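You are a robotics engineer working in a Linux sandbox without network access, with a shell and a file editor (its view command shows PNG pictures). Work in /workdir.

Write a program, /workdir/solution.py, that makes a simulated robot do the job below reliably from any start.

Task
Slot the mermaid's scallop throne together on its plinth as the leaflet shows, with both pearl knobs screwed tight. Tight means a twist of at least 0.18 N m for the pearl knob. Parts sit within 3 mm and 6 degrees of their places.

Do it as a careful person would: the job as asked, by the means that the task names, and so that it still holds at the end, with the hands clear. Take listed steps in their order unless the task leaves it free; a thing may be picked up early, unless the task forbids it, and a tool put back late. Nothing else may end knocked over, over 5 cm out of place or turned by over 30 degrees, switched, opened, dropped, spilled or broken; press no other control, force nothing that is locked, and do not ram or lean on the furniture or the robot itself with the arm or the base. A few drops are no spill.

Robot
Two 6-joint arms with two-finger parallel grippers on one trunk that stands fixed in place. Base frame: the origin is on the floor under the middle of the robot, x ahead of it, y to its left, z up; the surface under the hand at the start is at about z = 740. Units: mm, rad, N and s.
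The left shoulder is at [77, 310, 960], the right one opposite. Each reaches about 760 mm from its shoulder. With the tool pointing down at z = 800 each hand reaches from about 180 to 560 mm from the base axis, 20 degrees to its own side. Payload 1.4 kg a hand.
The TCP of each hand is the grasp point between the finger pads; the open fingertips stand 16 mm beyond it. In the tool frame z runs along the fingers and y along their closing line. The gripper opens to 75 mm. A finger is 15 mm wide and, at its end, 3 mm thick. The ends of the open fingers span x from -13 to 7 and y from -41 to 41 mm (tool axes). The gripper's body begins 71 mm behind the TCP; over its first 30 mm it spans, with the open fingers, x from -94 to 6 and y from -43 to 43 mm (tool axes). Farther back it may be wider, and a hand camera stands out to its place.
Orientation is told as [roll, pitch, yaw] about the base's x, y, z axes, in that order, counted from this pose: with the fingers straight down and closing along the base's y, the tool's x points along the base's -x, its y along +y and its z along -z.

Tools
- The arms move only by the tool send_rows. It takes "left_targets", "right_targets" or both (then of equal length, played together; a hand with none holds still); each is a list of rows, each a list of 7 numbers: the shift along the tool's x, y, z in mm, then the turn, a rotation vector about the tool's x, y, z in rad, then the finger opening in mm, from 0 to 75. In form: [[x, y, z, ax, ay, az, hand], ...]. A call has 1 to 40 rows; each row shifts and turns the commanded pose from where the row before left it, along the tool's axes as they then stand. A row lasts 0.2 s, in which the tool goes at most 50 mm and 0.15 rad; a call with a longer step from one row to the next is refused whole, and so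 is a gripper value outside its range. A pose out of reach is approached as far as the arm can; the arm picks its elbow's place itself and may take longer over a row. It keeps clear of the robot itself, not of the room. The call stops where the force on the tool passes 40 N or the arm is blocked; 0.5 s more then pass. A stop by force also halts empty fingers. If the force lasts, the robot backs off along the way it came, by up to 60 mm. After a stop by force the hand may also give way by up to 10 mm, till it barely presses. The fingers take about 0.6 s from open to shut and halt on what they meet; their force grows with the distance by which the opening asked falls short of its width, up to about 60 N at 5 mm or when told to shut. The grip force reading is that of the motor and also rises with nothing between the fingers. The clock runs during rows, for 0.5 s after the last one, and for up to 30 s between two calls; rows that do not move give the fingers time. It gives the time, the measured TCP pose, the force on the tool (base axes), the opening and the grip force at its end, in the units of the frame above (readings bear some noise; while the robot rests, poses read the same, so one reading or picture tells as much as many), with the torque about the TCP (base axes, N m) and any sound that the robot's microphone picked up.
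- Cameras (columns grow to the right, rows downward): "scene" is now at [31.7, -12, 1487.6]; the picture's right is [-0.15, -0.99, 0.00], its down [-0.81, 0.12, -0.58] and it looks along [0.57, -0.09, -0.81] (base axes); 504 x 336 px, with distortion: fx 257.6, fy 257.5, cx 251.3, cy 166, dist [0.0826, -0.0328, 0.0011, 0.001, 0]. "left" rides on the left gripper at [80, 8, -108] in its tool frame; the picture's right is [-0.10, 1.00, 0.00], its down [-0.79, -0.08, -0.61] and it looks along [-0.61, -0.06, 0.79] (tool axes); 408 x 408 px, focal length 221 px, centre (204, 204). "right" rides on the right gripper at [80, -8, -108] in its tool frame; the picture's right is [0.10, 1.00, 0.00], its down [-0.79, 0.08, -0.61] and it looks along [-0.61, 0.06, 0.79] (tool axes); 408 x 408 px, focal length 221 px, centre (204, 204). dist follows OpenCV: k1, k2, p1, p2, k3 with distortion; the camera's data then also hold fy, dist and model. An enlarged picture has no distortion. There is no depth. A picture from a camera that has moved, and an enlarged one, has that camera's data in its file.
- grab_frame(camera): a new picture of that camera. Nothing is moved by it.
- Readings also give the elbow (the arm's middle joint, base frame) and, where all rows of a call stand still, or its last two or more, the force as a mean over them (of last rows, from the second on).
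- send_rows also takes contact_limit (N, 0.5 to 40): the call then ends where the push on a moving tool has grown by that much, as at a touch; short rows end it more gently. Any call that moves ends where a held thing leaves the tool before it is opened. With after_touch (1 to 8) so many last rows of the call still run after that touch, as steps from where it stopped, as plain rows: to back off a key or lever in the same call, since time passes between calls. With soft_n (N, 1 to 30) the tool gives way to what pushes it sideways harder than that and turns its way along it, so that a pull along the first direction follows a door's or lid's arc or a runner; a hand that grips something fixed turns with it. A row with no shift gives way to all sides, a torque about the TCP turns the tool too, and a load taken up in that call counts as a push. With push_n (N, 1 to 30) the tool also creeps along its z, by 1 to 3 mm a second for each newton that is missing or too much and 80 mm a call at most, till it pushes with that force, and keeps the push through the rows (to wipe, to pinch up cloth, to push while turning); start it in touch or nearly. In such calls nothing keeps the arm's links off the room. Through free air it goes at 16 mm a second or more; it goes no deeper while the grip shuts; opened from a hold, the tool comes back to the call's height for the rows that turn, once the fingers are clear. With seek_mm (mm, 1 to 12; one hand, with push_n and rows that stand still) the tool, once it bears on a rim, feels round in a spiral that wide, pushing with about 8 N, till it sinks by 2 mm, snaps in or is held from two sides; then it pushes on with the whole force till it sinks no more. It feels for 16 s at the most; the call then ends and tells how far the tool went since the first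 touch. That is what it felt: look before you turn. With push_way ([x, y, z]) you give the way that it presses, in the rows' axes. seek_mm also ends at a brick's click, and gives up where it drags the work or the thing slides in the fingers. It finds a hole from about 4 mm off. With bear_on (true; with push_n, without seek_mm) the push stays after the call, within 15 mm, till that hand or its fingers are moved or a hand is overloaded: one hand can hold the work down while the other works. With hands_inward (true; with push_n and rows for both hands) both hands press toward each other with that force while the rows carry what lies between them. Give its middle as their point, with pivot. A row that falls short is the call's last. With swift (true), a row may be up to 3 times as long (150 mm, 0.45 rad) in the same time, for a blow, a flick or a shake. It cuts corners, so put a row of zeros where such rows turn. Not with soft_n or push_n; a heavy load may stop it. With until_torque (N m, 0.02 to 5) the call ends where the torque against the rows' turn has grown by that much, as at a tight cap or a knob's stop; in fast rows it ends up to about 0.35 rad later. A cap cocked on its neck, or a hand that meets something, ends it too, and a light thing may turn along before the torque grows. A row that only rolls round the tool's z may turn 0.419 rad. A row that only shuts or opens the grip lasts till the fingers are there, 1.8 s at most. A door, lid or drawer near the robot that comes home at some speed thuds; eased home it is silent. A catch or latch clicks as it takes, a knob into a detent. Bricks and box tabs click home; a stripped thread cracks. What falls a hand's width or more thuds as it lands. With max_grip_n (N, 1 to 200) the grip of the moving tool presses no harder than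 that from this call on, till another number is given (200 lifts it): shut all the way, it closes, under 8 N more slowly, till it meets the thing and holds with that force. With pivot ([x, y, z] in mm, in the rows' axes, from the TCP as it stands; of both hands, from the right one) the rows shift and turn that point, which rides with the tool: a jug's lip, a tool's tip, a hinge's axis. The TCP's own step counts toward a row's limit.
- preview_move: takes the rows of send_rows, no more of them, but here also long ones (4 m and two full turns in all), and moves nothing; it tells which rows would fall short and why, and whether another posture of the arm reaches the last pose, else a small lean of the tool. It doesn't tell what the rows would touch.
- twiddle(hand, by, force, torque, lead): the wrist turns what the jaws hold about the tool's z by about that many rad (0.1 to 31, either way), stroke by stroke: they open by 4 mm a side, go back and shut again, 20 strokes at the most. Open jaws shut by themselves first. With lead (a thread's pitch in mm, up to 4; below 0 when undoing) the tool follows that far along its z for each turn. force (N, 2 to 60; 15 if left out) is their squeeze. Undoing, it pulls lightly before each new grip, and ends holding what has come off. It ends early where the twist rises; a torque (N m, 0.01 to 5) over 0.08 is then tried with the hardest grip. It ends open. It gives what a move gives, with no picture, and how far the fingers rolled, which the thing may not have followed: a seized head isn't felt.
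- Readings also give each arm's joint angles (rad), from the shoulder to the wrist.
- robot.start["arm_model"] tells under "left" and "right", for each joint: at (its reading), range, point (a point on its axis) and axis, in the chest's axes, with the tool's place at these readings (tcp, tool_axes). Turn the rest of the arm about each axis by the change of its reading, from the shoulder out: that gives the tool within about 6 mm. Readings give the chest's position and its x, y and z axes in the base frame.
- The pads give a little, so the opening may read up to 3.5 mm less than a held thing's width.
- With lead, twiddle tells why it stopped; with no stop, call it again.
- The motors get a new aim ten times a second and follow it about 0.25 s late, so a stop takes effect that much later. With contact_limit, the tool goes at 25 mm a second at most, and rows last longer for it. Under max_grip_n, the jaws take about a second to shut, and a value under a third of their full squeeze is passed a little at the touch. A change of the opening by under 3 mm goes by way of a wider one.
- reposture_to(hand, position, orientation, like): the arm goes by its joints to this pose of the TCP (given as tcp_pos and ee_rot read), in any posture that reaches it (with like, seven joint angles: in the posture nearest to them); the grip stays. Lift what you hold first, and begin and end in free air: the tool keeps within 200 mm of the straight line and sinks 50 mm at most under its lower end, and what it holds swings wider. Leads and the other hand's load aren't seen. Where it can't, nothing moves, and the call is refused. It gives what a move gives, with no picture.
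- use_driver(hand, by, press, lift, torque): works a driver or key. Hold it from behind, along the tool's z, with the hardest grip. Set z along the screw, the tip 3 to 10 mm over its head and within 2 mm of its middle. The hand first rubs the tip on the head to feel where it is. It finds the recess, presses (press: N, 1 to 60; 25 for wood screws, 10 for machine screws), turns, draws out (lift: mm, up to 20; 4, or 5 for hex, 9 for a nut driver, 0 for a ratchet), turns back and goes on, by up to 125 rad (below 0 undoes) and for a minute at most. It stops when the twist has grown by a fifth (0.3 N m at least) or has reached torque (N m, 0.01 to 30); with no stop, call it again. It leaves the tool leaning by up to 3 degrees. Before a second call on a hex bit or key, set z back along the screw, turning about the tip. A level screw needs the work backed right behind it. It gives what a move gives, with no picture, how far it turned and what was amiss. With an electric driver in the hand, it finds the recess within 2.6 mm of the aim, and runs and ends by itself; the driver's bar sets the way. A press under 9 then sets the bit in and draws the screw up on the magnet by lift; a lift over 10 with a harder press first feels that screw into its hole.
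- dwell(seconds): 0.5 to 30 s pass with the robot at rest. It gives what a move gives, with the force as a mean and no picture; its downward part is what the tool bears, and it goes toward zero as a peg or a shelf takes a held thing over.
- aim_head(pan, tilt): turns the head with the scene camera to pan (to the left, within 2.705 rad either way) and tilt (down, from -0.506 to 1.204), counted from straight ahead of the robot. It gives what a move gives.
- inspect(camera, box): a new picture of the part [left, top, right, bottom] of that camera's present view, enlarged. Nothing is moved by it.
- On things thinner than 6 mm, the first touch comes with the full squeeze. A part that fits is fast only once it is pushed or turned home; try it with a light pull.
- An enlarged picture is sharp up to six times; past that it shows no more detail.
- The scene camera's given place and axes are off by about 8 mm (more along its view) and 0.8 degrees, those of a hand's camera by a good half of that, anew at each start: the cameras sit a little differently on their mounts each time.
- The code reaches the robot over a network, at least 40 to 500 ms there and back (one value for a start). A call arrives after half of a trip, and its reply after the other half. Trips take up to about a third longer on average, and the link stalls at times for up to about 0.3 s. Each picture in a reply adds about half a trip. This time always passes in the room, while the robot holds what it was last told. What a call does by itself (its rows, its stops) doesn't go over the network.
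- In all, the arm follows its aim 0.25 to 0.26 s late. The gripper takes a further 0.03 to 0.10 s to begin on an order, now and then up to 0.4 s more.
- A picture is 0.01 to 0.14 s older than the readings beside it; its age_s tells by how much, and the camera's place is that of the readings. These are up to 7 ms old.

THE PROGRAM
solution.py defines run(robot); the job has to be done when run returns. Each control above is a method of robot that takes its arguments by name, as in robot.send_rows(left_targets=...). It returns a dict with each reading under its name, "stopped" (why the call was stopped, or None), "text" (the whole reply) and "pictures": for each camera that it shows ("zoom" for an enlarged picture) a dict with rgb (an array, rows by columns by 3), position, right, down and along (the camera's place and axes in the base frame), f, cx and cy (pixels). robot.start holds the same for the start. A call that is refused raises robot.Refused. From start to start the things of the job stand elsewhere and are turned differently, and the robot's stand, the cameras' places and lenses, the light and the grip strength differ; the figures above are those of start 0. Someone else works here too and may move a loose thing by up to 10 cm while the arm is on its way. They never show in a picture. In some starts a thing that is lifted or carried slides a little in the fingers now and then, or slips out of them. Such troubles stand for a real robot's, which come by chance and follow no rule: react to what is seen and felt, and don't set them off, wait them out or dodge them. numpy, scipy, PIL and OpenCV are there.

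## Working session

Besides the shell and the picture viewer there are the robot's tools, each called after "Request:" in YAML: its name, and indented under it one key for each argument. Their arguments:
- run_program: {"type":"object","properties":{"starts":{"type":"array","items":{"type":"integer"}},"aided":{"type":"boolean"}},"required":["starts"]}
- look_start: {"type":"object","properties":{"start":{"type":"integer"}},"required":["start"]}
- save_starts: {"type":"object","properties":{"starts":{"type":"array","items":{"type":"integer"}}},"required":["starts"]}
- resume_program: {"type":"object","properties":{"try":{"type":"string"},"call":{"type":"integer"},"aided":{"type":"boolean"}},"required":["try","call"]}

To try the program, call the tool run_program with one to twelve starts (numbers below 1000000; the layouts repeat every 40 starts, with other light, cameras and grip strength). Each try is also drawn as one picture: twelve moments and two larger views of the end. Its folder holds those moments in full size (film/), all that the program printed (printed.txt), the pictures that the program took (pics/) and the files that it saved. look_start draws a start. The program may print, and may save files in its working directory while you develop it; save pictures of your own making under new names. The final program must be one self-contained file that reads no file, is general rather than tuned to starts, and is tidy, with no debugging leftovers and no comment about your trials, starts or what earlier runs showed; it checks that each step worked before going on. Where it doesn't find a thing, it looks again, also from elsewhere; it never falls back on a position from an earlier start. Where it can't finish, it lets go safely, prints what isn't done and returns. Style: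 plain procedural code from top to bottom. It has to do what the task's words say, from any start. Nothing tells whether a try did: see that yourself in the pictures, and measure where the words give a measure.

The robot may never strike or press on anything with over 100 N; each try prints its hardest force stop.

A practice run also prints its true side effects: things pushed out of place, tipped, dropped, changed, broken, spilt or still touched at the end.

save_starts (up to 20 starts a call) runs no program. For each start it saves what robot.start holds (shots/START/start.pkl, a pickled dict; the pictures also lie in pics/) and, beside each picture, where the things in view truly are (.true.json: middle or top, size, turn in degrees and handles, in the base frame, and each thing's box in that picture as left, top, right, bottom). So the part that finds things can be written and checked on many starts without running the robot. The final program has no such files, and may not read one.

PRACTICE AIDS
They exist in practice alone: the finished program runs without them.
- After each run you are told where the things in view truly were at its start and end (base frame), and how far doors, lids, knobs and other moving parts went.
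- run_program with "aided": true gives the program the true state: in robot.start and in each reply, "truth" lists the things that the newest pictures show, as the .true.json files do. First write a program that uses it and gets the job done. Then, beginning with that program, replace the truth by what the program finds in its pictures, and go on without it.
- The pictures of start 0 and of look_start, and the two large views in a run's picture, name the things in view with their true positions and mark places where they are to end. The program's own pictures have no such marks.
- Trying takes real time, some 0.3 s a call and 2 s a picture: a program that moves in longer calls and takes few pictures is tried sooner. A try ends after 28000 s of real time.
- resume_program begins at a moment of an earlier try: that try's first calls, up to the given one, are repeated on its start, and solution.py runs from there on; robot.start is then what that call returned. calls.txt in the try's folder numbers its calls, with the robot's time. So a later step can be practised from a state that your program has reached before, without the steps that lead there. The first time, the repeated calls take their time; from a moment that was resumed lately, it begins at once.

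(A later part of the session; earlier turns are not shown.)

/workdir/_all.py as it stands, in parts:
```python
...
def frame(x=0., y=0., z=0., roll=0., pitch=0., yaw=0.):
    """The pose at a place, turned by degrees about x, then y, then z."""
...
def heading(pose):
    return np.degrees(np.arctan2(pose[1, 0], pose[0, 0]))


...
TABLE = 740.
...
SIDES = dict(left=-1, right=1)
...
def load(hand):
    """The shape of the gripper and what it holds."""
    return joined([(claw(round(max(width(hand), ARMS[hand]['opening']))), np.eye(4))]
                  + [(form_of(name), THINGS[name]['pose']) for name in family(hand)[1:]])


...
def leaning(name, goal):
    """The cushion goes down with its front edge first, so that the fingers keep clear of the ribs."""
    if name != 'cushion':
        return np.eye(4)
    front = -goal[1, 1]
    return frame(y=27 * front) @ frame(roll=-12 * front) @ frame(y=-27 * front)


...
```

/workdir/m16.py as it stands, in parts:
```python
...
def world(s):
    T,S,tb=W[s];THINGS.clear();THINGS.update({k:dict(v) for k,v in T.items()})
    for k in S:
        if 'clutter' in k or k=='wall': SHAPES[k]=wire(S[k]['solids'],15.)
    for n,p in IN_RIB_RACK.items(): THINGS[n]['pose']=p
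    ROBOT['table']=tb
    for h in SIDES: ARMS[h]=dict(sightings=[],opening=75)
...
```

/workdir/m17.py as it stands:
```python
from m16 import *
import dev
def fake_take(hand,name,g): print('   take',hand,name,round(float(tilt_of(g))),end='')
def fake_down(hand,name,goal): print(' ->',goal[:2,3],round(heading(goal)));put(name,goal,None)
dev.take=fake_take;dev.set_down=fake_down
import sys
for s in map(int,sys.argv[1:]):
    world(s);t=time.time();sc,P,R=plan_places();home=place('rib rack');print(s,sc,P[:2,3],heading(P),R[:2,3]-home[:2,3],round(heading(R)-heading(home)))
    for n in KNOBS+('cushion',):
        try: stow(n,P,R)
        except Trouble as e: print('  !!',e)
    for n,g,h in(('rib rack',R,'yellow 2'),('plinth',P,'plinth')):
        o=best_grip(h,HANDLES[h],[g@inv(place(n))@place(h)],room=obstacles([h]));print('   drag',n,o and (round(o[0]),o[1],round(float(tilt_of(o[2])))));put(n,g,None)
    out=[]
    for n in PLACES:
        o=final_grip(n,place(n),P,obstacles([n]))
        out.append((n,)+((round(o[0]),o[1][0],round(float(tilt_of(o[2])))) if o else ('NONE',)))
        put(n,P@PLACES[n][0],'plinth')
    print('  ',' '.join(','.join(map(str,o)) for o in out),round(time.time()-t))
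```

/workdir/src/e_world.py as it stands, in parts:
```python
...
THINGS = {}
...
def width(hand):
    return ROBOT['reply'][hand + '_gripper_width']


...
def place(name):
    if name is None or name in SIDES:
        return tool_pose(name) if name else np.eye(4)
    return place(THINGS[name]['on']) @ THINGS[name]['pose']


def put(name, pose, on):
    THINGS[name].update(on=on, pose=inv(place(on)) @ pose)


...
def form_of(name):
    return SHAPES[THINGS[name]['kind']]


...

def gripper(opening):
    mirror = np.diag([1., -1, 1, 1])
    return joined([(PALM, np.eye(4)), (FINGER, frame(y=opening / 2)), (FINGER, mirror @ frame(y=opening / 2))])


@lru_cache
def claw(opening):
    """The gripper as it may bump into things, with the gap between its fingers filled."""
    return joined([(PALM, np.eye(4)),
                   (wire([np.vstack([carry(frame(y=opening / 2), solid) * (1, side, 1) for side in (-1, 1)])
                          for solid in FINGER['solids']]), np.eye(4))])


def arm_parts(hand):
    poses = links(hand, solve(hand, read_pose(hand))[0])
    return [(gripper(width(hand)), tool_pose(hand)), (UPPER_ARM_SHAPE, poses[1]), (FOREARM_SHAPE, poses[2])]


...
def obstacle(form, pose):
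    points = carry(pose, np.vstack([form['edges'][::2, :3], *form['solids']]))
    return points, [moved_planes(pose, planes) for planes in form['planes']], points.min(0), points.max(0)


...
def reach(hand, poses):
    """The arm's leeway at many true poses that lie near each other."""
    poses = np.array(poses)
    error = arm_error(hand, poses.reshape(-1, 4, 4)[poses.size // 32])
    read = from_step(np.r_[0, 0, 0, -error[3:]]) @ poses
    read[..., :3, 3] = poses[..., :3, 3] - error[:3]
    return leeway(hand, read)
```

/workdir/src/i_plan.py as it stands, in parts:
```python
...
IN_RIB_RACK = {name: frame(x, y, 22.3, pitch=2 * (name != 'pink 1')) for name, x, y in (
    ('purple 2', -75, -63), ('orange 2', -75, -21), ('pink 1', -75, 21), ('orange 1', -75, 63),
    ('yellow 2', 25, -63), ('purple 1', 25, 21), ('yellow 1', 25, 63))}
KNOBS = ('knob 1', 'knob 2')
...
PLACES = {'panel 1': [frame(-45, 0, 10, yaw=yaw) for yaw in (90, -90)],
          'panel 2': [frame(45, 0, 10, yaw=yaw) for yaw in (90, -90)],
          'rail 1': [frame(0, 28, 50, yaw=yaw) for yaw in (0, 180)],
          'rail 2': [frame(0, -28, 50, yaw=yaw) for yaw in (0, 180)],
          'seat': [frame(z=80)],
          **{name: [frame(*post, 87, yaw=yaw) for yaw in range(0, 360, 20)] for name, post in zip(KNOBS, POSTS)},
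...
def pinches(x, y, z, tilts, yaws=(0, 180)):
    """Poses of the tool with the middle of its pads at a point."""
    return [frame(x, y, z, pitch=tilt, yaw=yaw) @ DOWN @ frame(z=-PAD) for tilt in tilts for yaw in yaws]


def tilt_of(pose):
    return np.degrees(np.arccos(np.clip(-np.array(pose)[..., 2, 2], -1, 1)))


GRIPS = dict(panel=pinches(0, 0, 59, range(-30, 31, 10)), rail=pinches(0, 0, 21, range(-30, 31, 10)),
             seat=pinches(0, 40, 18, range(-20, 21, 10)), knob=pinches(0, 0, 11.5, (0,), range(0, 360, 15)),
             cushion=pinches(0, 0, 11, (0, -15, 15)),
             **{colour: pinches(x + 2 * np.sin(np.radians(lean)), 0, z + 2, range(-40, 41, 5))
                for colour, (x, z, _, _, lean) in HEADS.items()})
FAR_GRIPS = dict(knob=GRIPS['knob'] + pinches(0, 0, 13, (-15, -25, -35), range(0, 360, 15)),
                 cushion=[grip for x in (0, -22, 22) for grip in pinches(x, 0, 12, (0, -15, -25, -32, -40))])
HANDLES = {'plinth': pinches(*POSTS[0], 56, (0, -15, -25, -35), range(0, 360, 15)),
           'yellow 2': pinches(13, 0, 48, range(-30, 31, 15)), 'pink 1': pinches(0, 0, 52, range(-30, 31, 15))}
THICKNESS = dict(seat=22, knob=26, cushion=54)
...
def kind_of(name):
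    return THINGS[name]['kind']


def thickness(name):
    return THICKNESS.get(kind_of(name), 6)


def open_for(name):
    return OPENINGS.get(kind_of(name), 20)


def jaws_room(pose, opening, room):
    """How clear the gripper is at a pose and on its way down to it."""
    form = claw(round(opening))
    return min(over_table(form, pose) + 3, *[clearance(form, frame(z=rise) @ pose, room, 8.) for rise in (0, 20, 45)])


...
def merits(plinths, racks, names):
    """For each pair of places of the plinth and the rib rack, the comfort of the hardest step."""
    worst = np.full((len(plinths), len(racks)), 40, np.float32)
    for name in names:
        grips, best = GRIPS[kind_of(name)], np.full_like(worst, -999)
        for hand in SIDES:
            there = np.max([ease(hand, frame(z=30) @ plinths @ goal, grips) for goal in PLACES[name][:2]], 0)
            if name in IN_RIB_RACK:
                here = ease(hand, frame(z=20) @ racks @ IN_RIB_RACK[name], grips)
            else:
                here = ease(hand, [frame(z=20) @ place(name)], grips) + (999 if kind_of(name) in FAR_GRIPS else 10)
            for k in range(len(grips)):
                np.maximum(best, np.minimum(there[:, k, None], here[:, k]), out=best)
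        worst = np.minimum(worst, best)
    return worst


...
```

```bash
cd /workdir; python3 - <<'E'
s=open('src/i_plan.py').read()
s=s.replace("""    ('purple 2', -75, -63), ('orange 2', -75, -21), ('pink 1', -75, 21), ('orange 1', -75, 63),
    ('yellow 2', 25, -63), ('purple 1', 25, 21), ('yellow 1', 25, 63))}""","""    ('purple 1', -75, -63), ('orange 2', -75, -21), ('pink 1', -75, 21), ('orange 1', -75, 63),
    ('yellow 2', 25, -63), ('purple 2', 25, 21), ('yellow 1', 25, 63))}""")
s=s.replace("form = claw(round(opening))\n    return min(over","form = (claw if opening < 25 else gripper)(round(opening))\n    return min(over")
s=s.replace("""        grips, best = GRIPS[kind_of(name)], np.full_like(worst, -999)
""","""        grips, best = GRIPS[kind_of(name)], np.full_like(worst, -999)
        if name in IN_RIB_RACK:
            room = [obstacle(form_of(rib), place(rib)) for rib in later(name) if rib in IN_RIB_RACK]
            grips = [grip for grip in grips if jaws_room(place(name) @ grip, open_for(name), room) > 2]
""")
s=s.replace("def thickness(name):","def later(name):\n    return list(PLACES)[list(PLACES).index(name) + 1:]\n\n\ndef thickness(name):")
open('src/i_plan.py','w').write(s)
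s=open('src/e_world.py').read()
s=s.replace("def gripper(opening):","@lru_cache\ndef gripper(opening):").replace("gripper(width(hand))","gripper(round(width(hand)))")
open('src/e_world.py','w').write(s)
E
cat > m18.py <<'E'
from m16 import *
world(9)
n='panel 2'
for g in GRIPS['panel']:
    T=place(n)@g
    print(round(float(tilt_of(g))),T[:3,0],T[:3,2],reach('right',[frame(z=20)@T]),[(k,round(jaws_room(T,20,[obstacle(form_of(k),place(k))]))) for k in THINGS if k!=n and jaws_room(T,20,[obstacle(form_of(k),place(k))])<6])
P=frame(400,0,TABLE,yaw=-70);put('plinth',P,None)
for n in list(PLACES)[:-1]: put(n,P@PLACES[n][0],'plinth')
n='cushion'
for goal in PLACES[n]:
  for g in GRIPS[n]:
    T=P@goal@leaning(n,goal)@g
    print(T[:3,0],T[:3,2],reach('right',[frame(z=20)@T]),[(k,round(jaws_room(T,61,[obstacle(form_of(k),place(k))]))) for k in THINGS if k!=n and jaws_room(T,61,[obstacle(form_of(k),place(k))])<6])
E
python3 m18.py
```

```text
30 [ 0.29  0.81 -0.5 ] [-0.17 -0.47 -0.87] [-12.99] [('clutter 4', -39)]
30 [-0.29 -0.81 -0.5 ] [ 0.17  0.47 -0.87] [4.26] [('wall', -48)]
20 [ 0.32  0.88 -0.34] [-0.12 -0.32 -0.94] [-8.08] [('clutter 4', -36)]
20 [-0.32 -0.88 -0.34] [ 0.12  0.32 -0.94] [4.04] [('wall', -33)]
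10 [ 0.33  0.93 -0.17] [-0.06 -0.16 -0.98] [1.61] [('clutter 4', -28)]
10 [-0.33 -0.93 -0.17] [ 0.06  0.16 -0.98] [1.61] [('wall', -14)]
0 [ 0.34  0.94 -0.  ] [-0. -0. -1.] [4.4] [('clutter 4', -6)]
0 [-0.34 -0.94 -0.  ] [ 0.  0. -1.] [-2.8] [('clutter 4', -3)]
10 [0.33 0.93 0.17] [ 0.06  0.16 -0.98] [5.05] [('wall', -21)]
10 [-0.33 -0.93  0.17] [-0.06 -0.16 -0.98] [-9.05] [('clutter 4', -22)]
20 [0.32 0.88 0.34] [ 0.12  0.32 -0.94] [3.57] [('wall', -60)]
20 [-0.32 -0.88  0.34] [-0.12 -0.32 -0.94] [-17.03] [('clutter 4', -48)]
30 [0.29 0.81 0.5 ] [ 0.17  0.47 -0.87] [-2.2] [('wall', -94)]
30 [-0.29 -0.81  0.5 ] [-0.17 -0.47 -0.87] [-26.72] [('clutter 4', -58)]
[-0.34  0.94 -0.  ] [ 0.2   0.07 -0.98] [20.74] [('seat', 1)]
[ 0.34 -0.94 -0.  ] [ 0.2   0.07 -0.98] [75.98] [('seat', 1)]
[-0.28  0.93 -0.25] [ 0.28 -0.17 -0.94] [5.84] [('seat', 0), ('pink 1', 6), ('yellow 2', 5)]
[ 0.38 -0.89 -0.25] [ 0.1   0.31 -0.94] [94.94] [('seat', 0), ('pink 1', 6), ('yellow 1', 5)]
[-0.38  0.89  0.25] [ 0.1   0.31 -0.94] [32.63] [('seat', 0), ('purple 1', 2), ('orange 1', 2), ('pink 1', 6), ('yellow 1', 3)]
[ 0.28 -0.93  0.25] [ 0.28 -0.17 -0.94] [51.5] [('seat', 0), ('pink 1', 6), ('orange 2', 2), ('purple 2', 2), ('yellow 2', 4)]
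[ 0.34 -0.94 -0.  ] [ 0.2   0.07 -0.98] [75.98] [('seat', 1)]
[-0.34  0.94 -0.  ] [ 0.2   0.07 -0.98] [20.74] [('seat', 1)]
[ 0.38 -0.89 -0.25] [ 0.1   0.31 -0.94] [94.94] [('seat', 0), ('pink 1', 6), ('yellow 1', 5)]
[-0.28  0.93 -0.25] [ 0.28 -0.17 -0.94] [5.84] [('seat', 0), ('pink 1', 6), ('yellow 2', 5)]
[ 0.28 -0.93  0.25] [ 0.28 -0.17 -0.94] [51.5] [('seat', 0), ('pink 1', 6), ('orange 2', 2), ('purple 2', 2), ('yellow 2', 4)]
[-0.38  0.89  0.25] [ 0.1   0.31 -0.94] [32.63] [('seat', 0), ('purple 1', 2), ('orange 1', 2), ('pink 1', 6), ('yellow 1', 3)]
```

```bash
cd /workdir; python3 -c "
import json
for t in json.load(open('shots/9/pics/000_scene.true.json'))['things']: print({k:v for k,v in t.items() if k!='box'})
" | cut -c1-260 | head -30
python3 - <<'E'
s=open('/workdir/src/i_plan.py').read()
s=s.replace("cushion=pinches(0, 0, 11, (0, -15, 15))","cushion=pinches(0, 0, 13, (0, -15, 15))").replace("pinches(x, 0, 12, (0, -15","pinches(x, 0, 13, (0, -15")
s=s.replace("'pink 1': pinches(0, 0, 52, range(-30, 31, 15))}","'pink 1': pinches(0, 0, 52, range(-30, 31, 15)),\n           'rail 1': GRIPS['rail']}")
open('/workdir/src/i_plan.py','w').write(s)
E
python3 m17.py 0 1 2 3 4 > /tmp/a.txt & python3 m17.py 5 6 7 8 9 > /tmp/b.txt; wait; cat /tmp/a.txt /tmp/b.txt
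```

```text
{'name': 'throne plinth', 'centre': [474.0, -89.0, 789.0], 'size': [190.0, 150.0, 97.0], 'yaw': -99.0, 'tilt': 0, 'foot_top_z': [740.0, 837.0]}
{'name': 'teal side panel', 'centre': [515.0, -430.0, 783.0], 'size': [90.0, 6.0, 70.0], 'yaw': -110.0, 'tilt': 0, 'foot_top_z': [748.0, 818.0]}
{'name': 'blue cross rail', 'centre': [435.0, -402.0, 763.0], 'size': [116.0, 6.0, 30.0], 'yaw': -110.0, 'tilt': 0, 'foot_top_z': [748.0, 778.0]}
{'name': 'teal side panel', 'centre': [554.0, -444.0, 783.0], 'size': [90.0, 6.0, 70.0], 'yaw': -110.0, 'tilt': 0, 'foot_top_z': [748.0, 818.0]}
{'name': 'blue cross rail', 'centre': [475.0, -416.0, 763.0], 'size': [116.0, 6.0, 30.0], 'yaw': -110.0, 'tilt': 0, 'foot_top_z': [748.0, 778.0]}
{'name': 'throne seat', 'centre': [419.0, -267.0, 751.0], 'size': [170.0, 110.0, 23.0], 'yaw': -13.0, 'tilt': 0, 'foot_top_z': [740.0, 763.0]}
{'name': 'pink shell rib', 'centre': [545.0, 290.0, 808.0], 'size': [41.0, 6.0, 124.0], 'yaw': -99.0, 'tilt': 0, 'foot_top_z': [746.0, 869.0]}
{'name': 'yellow shell rib', 'centre': [568.0, 167.0, 803.0], 'size': [51.0, 6.0, 115.0], 'yaw': -99.0, 'tilt': 2, 'foot_top_z': [744.0, 861.0]}
{'name': 'yellow shell rib', 'centre': [443.0, 187.0, 803.0], 'size': [51.0, 6.0, 115.0], 'yaw': -99.0, 'tilt': 2, 'foot_top_z': [744.0, 861.0]}
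{'name': 'orange shell rib', 'centre': [500.0, 275.0, 792.0], 'size': [59.0, 6.0, 94.0], 'yaw': -99.0, 'tilt': 2, 'foot_top_z': [744.0, 840.0]}
{'name': 'orange shell rib', 'centre': [583.0, 262.0, 792.0], 'size': [59.0, 6.0, 94.0], 'yaw': -99.0, 'tilt': 2, 'foot_top_z': [744.0, 840.0]}
{'name': 'purple shell rib', 'centre': [526.0, 173.0, 780.0], 'size': [54.0, 6.0, 68.0], 'yaw': -99.0, 'tilt': 2, 'foot_top_z': [744.0, 815.0]}
{'name': 'purple shell rib', 'centre': [459.0, 285.0, 780.0], 'size': [54.0, 6.0, 68.0], 'yaw': -99.0, 'tilt': 2, 'foot_top_z': [744.0, 815.0]}
{'name': 'red velvet cushion', 'centre': [519.0, 64.0, 749.0], 'size': [84.0, 54.0, 18.0], 'yaw': -43.0, 'tilt': 0, 'foot_top_z': [740.0, 758.0]}
{'name': 'pearl knob', 'centre': [311.0, -175.0, 752.0], 'size': [27.0, 27.0, 24.0], 'yaw': -153.0, 'tilt': 0, 'foot_top_z': [740.0, 764.0]}
{'name': 'pearl knob', 'centre': [312.0, 43.0, 752.0], 'size': [27.0, 27.0, 24.0], 'yaw': 81.0, 'tilt': 0, 'foot_top_z': [740.0, 764.0]}
0 5.940324788551507 [398. -24.] -59.99999999999999 [-90.  15.] 0
   take right knob 2 0 -> [ 290. -330.] -60
  !! there is no good place for the cushion
   drag rib rack (36, 'left', 0)
   drag plinth (36, 'right', 0)
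   panel 1,34,r,10 panel 2,36,r,0 rail 1,33,r,0 rail 2,33,r,0 seat,33,r,10 knob 1,29,r,0 knob 2,29,r,0 purple 1,20,l,35 purple 2,32,l,5 orange 1,19,l,35 orange 2,33,l,10 yellow 1,27,l,35 yellow 2,16,l,15 pink 1,30,l,25 cushion,NONE 10
1 10.588571863045498 [374. -24.] -40.0 [-75.   0.] 0
   take right knob 1 0 -> [ 290. -165.] -30
   take right knob 2 0 -> [ 275. -255.] 0
  !! there is no good place for the cushion
   drag rib rack (36, 'left', 0)
   drag plinth (36, 'right', 0)
   panel 1,36,r,0 panel 2,36,r,0 rail 1,33,r,0 rail 2,33,r,0 seat,34,r,0 knob 1,29,r,0 knob 2,29,r,0 purple 1,28,l,30 purple 2,33,l,0 orange 1,27,l,30 orange 2,34,l,5 yellow 1,30,l,25 yellow 2,27,l,10 pink 1,31,l,20 cushion,NONE 13
2 -10.823456636640415 [ 422. -168.] -90.0 [-135.  -60.] -12
   take right knob 1 0 -> [ 335. -360.] -60
   take right knob 2 0 -> [ 320. -450.] -90
  !! there is no good place for the cushion
   drag rib rack (32, 'left', 15)
   drag plinth (36, 'right', 0)
   panel 1,36,r,0 panel 2,25,r,0 rail 1,33,r,0 rail 2,33,r,0 seat,32,r,0 knob 1,29,r,0 knob 2,29,r,0 purple 1,29,r,25 purple 2,NONE orange 1,NONE orange 2,5,l,40 yellow 1,8,r,15 yellow 2,9,r,0 pink 1,6,r,40 cushion,NONE 10
3 23.296826041959854 [314.  12.] -40.0 [0. 0.] 0
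  !! there is no good place for the knob 1
   take left knob 2 35 -> [275. 210.] 60
   take left cushion 15 -> [320. 300.] -67
   drag rib rack (37, 'left', 0)
   drag plinth (36, 'right', 0)
   panel 1,36,r,0 panel 2,36,r,0 rail 1,33,r,0 rail 2,33,r,0 seat,36,r,0 knob 1,NONE knob 2,28,l,0 purple 1,31,l,15 purple 2,33,l,0 orange 1,32,l,15 orange 2,36,l,0 yellow 1,32,l,15 yellow 2,33,l,10 pink 1,33,l,10 cushion,28,l,0 58
4 9.354472821689173 [410. -24.] -40.0 [-90.  15.] 0
   take right knob 1 0 -> [ 320. -150.] -30
   take right knob 2 25 -> [ 305. -240.] 30
  !! there is no good place for the cushion
   drag rib rack (36, 'left', 0)
   drag plinth (36, 'right', 0)
   panel 1,36,r,0 panel 2,34,r,10 rail 1,33,r,0 rail 2,33,r,0 seat,27,r,20 knob 1,29,r,0 knob 2,28,r,0 purple 1,22,l,35 purple 2,31,l,5 orange 1,23,l,35 orange 2,33,l,10 yellow 1,28,l,30 yellow 2,21,l,10 pink 1,30,l,25 cushion,NONE 15
5 4.15983177644939 [410. -24.] -40.0 [-105.   15.] 0
   take right knob 1 0 -> [ 320. -195.] -30
   take right knob 2 0 -> [ 305. -300.] 0
  !! there is no good place for the cushion
   drag rib rack (36, 'left', 0)
   drag plinth (35, 'right', 0)
   panel 1,36,r,0 panel 2,34,r,10 rail 1,33,r,0 rail 2,33,r,0 seat,27,r,20 knob 1,29,r,0 knob 2,28,r,0 purple 1,23,l,35 purple 2,31,l,5 orange 1,24,l,35 orange 2,33,l,10 yellow 1,28,l,30 yellow 2,21,l,10 pink 1,30,l,25 cushion,NONE 14
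6 17.618156844581975 [338. -96.] -80.0 [-75. -15.] -24
   take right knob 1 0 -> [ 245. -270.] 0
   take right knob 2 0 -> [ 230. -360.] -60
  !! there is no good place for the cushion
   drag rib rack (36, 'left', 0)
   drag plinth (36, 'right', 0)
   panel 1,36,r,0 panel 2,36,r,0 rail 1,33,r,0 rail 2,34,r,0 seat,28,r,10 knob 1,28,r,0 knob 2,28,r,0 purple 1,26,r,40 purple 2,31,l,20 orange 1,24,r,40 orange 2,32,l,15 yellow 1,20,l,35 yellow 2,31,l,20 pink 1,28,l,30 cushion,NONE 14
7 14.79144442912446 [362.   0.] -40.0 [-60.   0.] 0
   take right knob 1 25 -> [ 275. -195.] 60
   take right knob 2 0 -> [ 260. -270.] 0
   take right cushion 40 -> [ 530. -450.] -66
   drag rib rack (36, 'left', 0)
   drag plinth (36, 'right', 0)
   panel 1,36,r,0 panel 2,36,r,0 rail 1,33,r,0 rail 2,33,r,0 seat,32,r,10 knob 1,29,r,0 knob 2,29,r,0 purple 1,29,l,25 purple 2,33,l,0 orange 1,29,l,25 orange 2,35,l,5 yellow 1,31,l,20 yellow 2,31,l,10 pink 1,32,l,15 cushion,20,r,15 11
8 20.224692812182006 [ 350. -168.] -90.0 [-75.  15.] -24
   take right knob 2 0 -> [ 260. -420.] -90
  !! there is no good place for the cushion
   drag rib rack (36, 'left', 0)
   drag plinth (37, 'right', 0)
   panel 1,36,r,0 panel 2,36,r,0 rail 1,33,r,0 rail 2,34,r,0 seat,33,r,10 knob 1,29,r,0 knob 2,29,r,0 purple 1,28,r,30 purple 2,30,l,25 orange 1,19,r,25 orange 2,28,l,30 yellow 1,30,r,20 yellow 2,26,l,40 pink 1,26,r,40 cushion,12,r,15 12
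9 7.137880861112208 [386. -24.] -80.0 [-60. -30.] 0
   take right knob 2 0 -> [ 275. -345.] -30
  !! there is no good place for the cushion
   drag rib rack (36, 'left', 0)
   drag plinth (36, 'right', 0)
   panel 1,33,r,10 panel 2,NONE rail 1,33,r,0 rail 2,33,r,0 seat,15,r,10 knob 1,28,r,0 knob 2,29,r,0 purple 1,17,l,35 purple 2,30,l,5 orange 1,14,l,35 orange 2,32,l,15 yellow 1,27,l,35 yellow 2,20,l,15 pink 1,28,l,30 cushion,17,l,15 11
```

```bash
cd /workdir; cat > m18.py <<'E'
from m16 import *
n='cushion'
for s in (0,1,2,6,8,9):
  world(s);print(s,place(n)[:2,3],heading(place(n)))
  G=[g for x in (0,-22,22) for g in pinches(x,0,13,(0,15,-15,25,-25,35,-35,45,-45))]
  for g in G:
    T=place(n)@g
    r=[round(reach(h,[frame(z=20)@T])[0]) for h in SIDES]
    if max(r)>0 and g[0,3]*np.cos(np.radians(heading(place(n))))<12: print('  ',round(g[0,3]),round(float(tilt_of(g))),T[:3,0],r,round(jaws_room(T,75,[])),[(k,round(jaws_room(T,75,[obstacle(form_of(k),place(k))]))) for k in THINGS if k!=n and jaws_room(T,75,[obstacle(form_of(k),place(k))])<min(6,jaws_room(T,75,[]))])
E
python3 m18.py
```

```text
0 [585.88  30.58] -5.241990878362231
   -3 25 [-0.9   0.08 -0.42] [2, -37] 6 []
   -5 35 [-0.82  0.07 -0.57] [42, -3] 5 []
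   -6 45 [-0.7   0.06 -0.71] [79, 28] 5 [('knob 2', 4)]
   -25 25 [-0.9   0.08 -0.42] [22, -20] 6 []
   -27 35 [-0.82  0.07 -0.57] [62, 13] 5 []
   -28 45 [-0.7   0.06 -0.71] [98, 43] 5 [('knob 2', -6)]
1 [561.08  45.49] -10.662047953758105
   -3 25 [-0.89  0.17 -0.42] [33, -30] 6 []
   -5 35 [-0.81  0.15 -0.57] [74, -1] 5 []
   -6 45 [-0.69  0.13 -0.71] [112, 26] 5 []
   -24 15 [-0.95  0.18 -0.26] [12, -46] 6 []
   -25 25 [-0.89  0.17 -0.42] [54, -16] 6 []
   -27 35 [-0.81  0.15 -0.57] [95, 12] 5 []
   -28 45 [-0.69  0.13 -0.71] [133, 38] 5 []
2 [630.4  -37.38] -8.782062787381506
   -6 45 [-0.7   0.11 -0.71] [7, 28] 5 []
   -27 35 [-0.81  0.13 -0.57] [-10, 11] 5 []
   -28 45 [-0.7   0.11 -0.71] [27, 44] 5 []
6 [528.19  -1.56] -6.44937973572803
   -3 25 [-0.9   0.1  -0.42] [34, 28] 6 []
   -5 35 [-0.81  0.09 -0.57] [72, 60] 5 []
   -6 45 [-0.7   0.08 -0.71] [108, 91] 5 []
   -24 15 [-0.96  0.11 -0.26] [14, 10] 6 []
   -25 25 [-0.9   0.1  -0.42] [53, 43] 6 []
   -27 35 [-0.81  0.09 -0.57] [91, 75] 5 []
   -28 45 [-0.7   0.08 -0.71] [126, 105] 5 []
8 [ 544.11 -101.58] -6.99031882652524
   -2 15 [-0.96  0.12 -0.26] [-78, 28] 6 [('plinth', 6)]
   -3 25 [-0.9   0.11 -0.42] [-41, 66] 6 [('plinth', 5), ('rib rack', 6)]
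   -5 35 [-0.81  0.1  -0.57] [-6, 103] 5 [('plinth', 4), ('rib rack', 3)]
   -6 45 [-0.7   0.09 -0.71] [28, 128] 5 [('plinth', 1), ('rib rack', 1)]
   -24 15 [-0.96  0.12 -0.26] [-60, 46] 6 [('plinth', -4), ('rib rack', -3)]
   -25 25 [-0.9   0.11 -0.42] [-24, 84] 6 [('plinth', -4), ('rib rack', -3)]
   -27 35 [-0.81  0.1  -0.57] [12, 120] 5 [('plinth', -4), ('rib rack', -3)]
   -28 45 [-0.7   0.09 -0.71] [44, 126] 5 [('plinth', -4), ('rib rack', -3)]
9 [529.19  74.6 ] -40.46997146328951
   -2 15 [-0.73  0.63 -0.26] [32, -64] 6 [('rib rack', 6), ('yellow 2', -5)]
   -3 25 [-0.69  0.59 -0.42] [75, -58] 6 [('rib rack', 6), ('yellow 2', -5)]
   -5 35 [-0.62  0.53 -0.57] [116, -54] 5 [('rib rack', 3), ('purple 2', 3), ('yellow 2', -5)]
   -6 45 [-0.54  0.46 -0.71] [140, -52] 5 [('rib rack', -2), ('purple 2', 0), ('yellow 2', 0)]
   -24 15 [-0.73  0.63 -0.26] [53, -61] 6 [('rib rack', -1), ('purple 2', 4), ('yellow 2', -5)]
   -25 25 [-0.69  0.59 -0.42] [96, -56] 6 [('rib rack', -1), ('purple 2', 0), ('yellow 2', -2)]
   -27 35 [-0.62  0.53 -0.57] [137, -54] 5 [('rib rack', -2), ('purple 2', 0), ('yellow 2', 4)]
   -28 45 [-0.54  0.46 -0.71] [128, -55] 5 [('rib rack', -5), ('purple 2', 1), ('yellow 2', 2)]
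```

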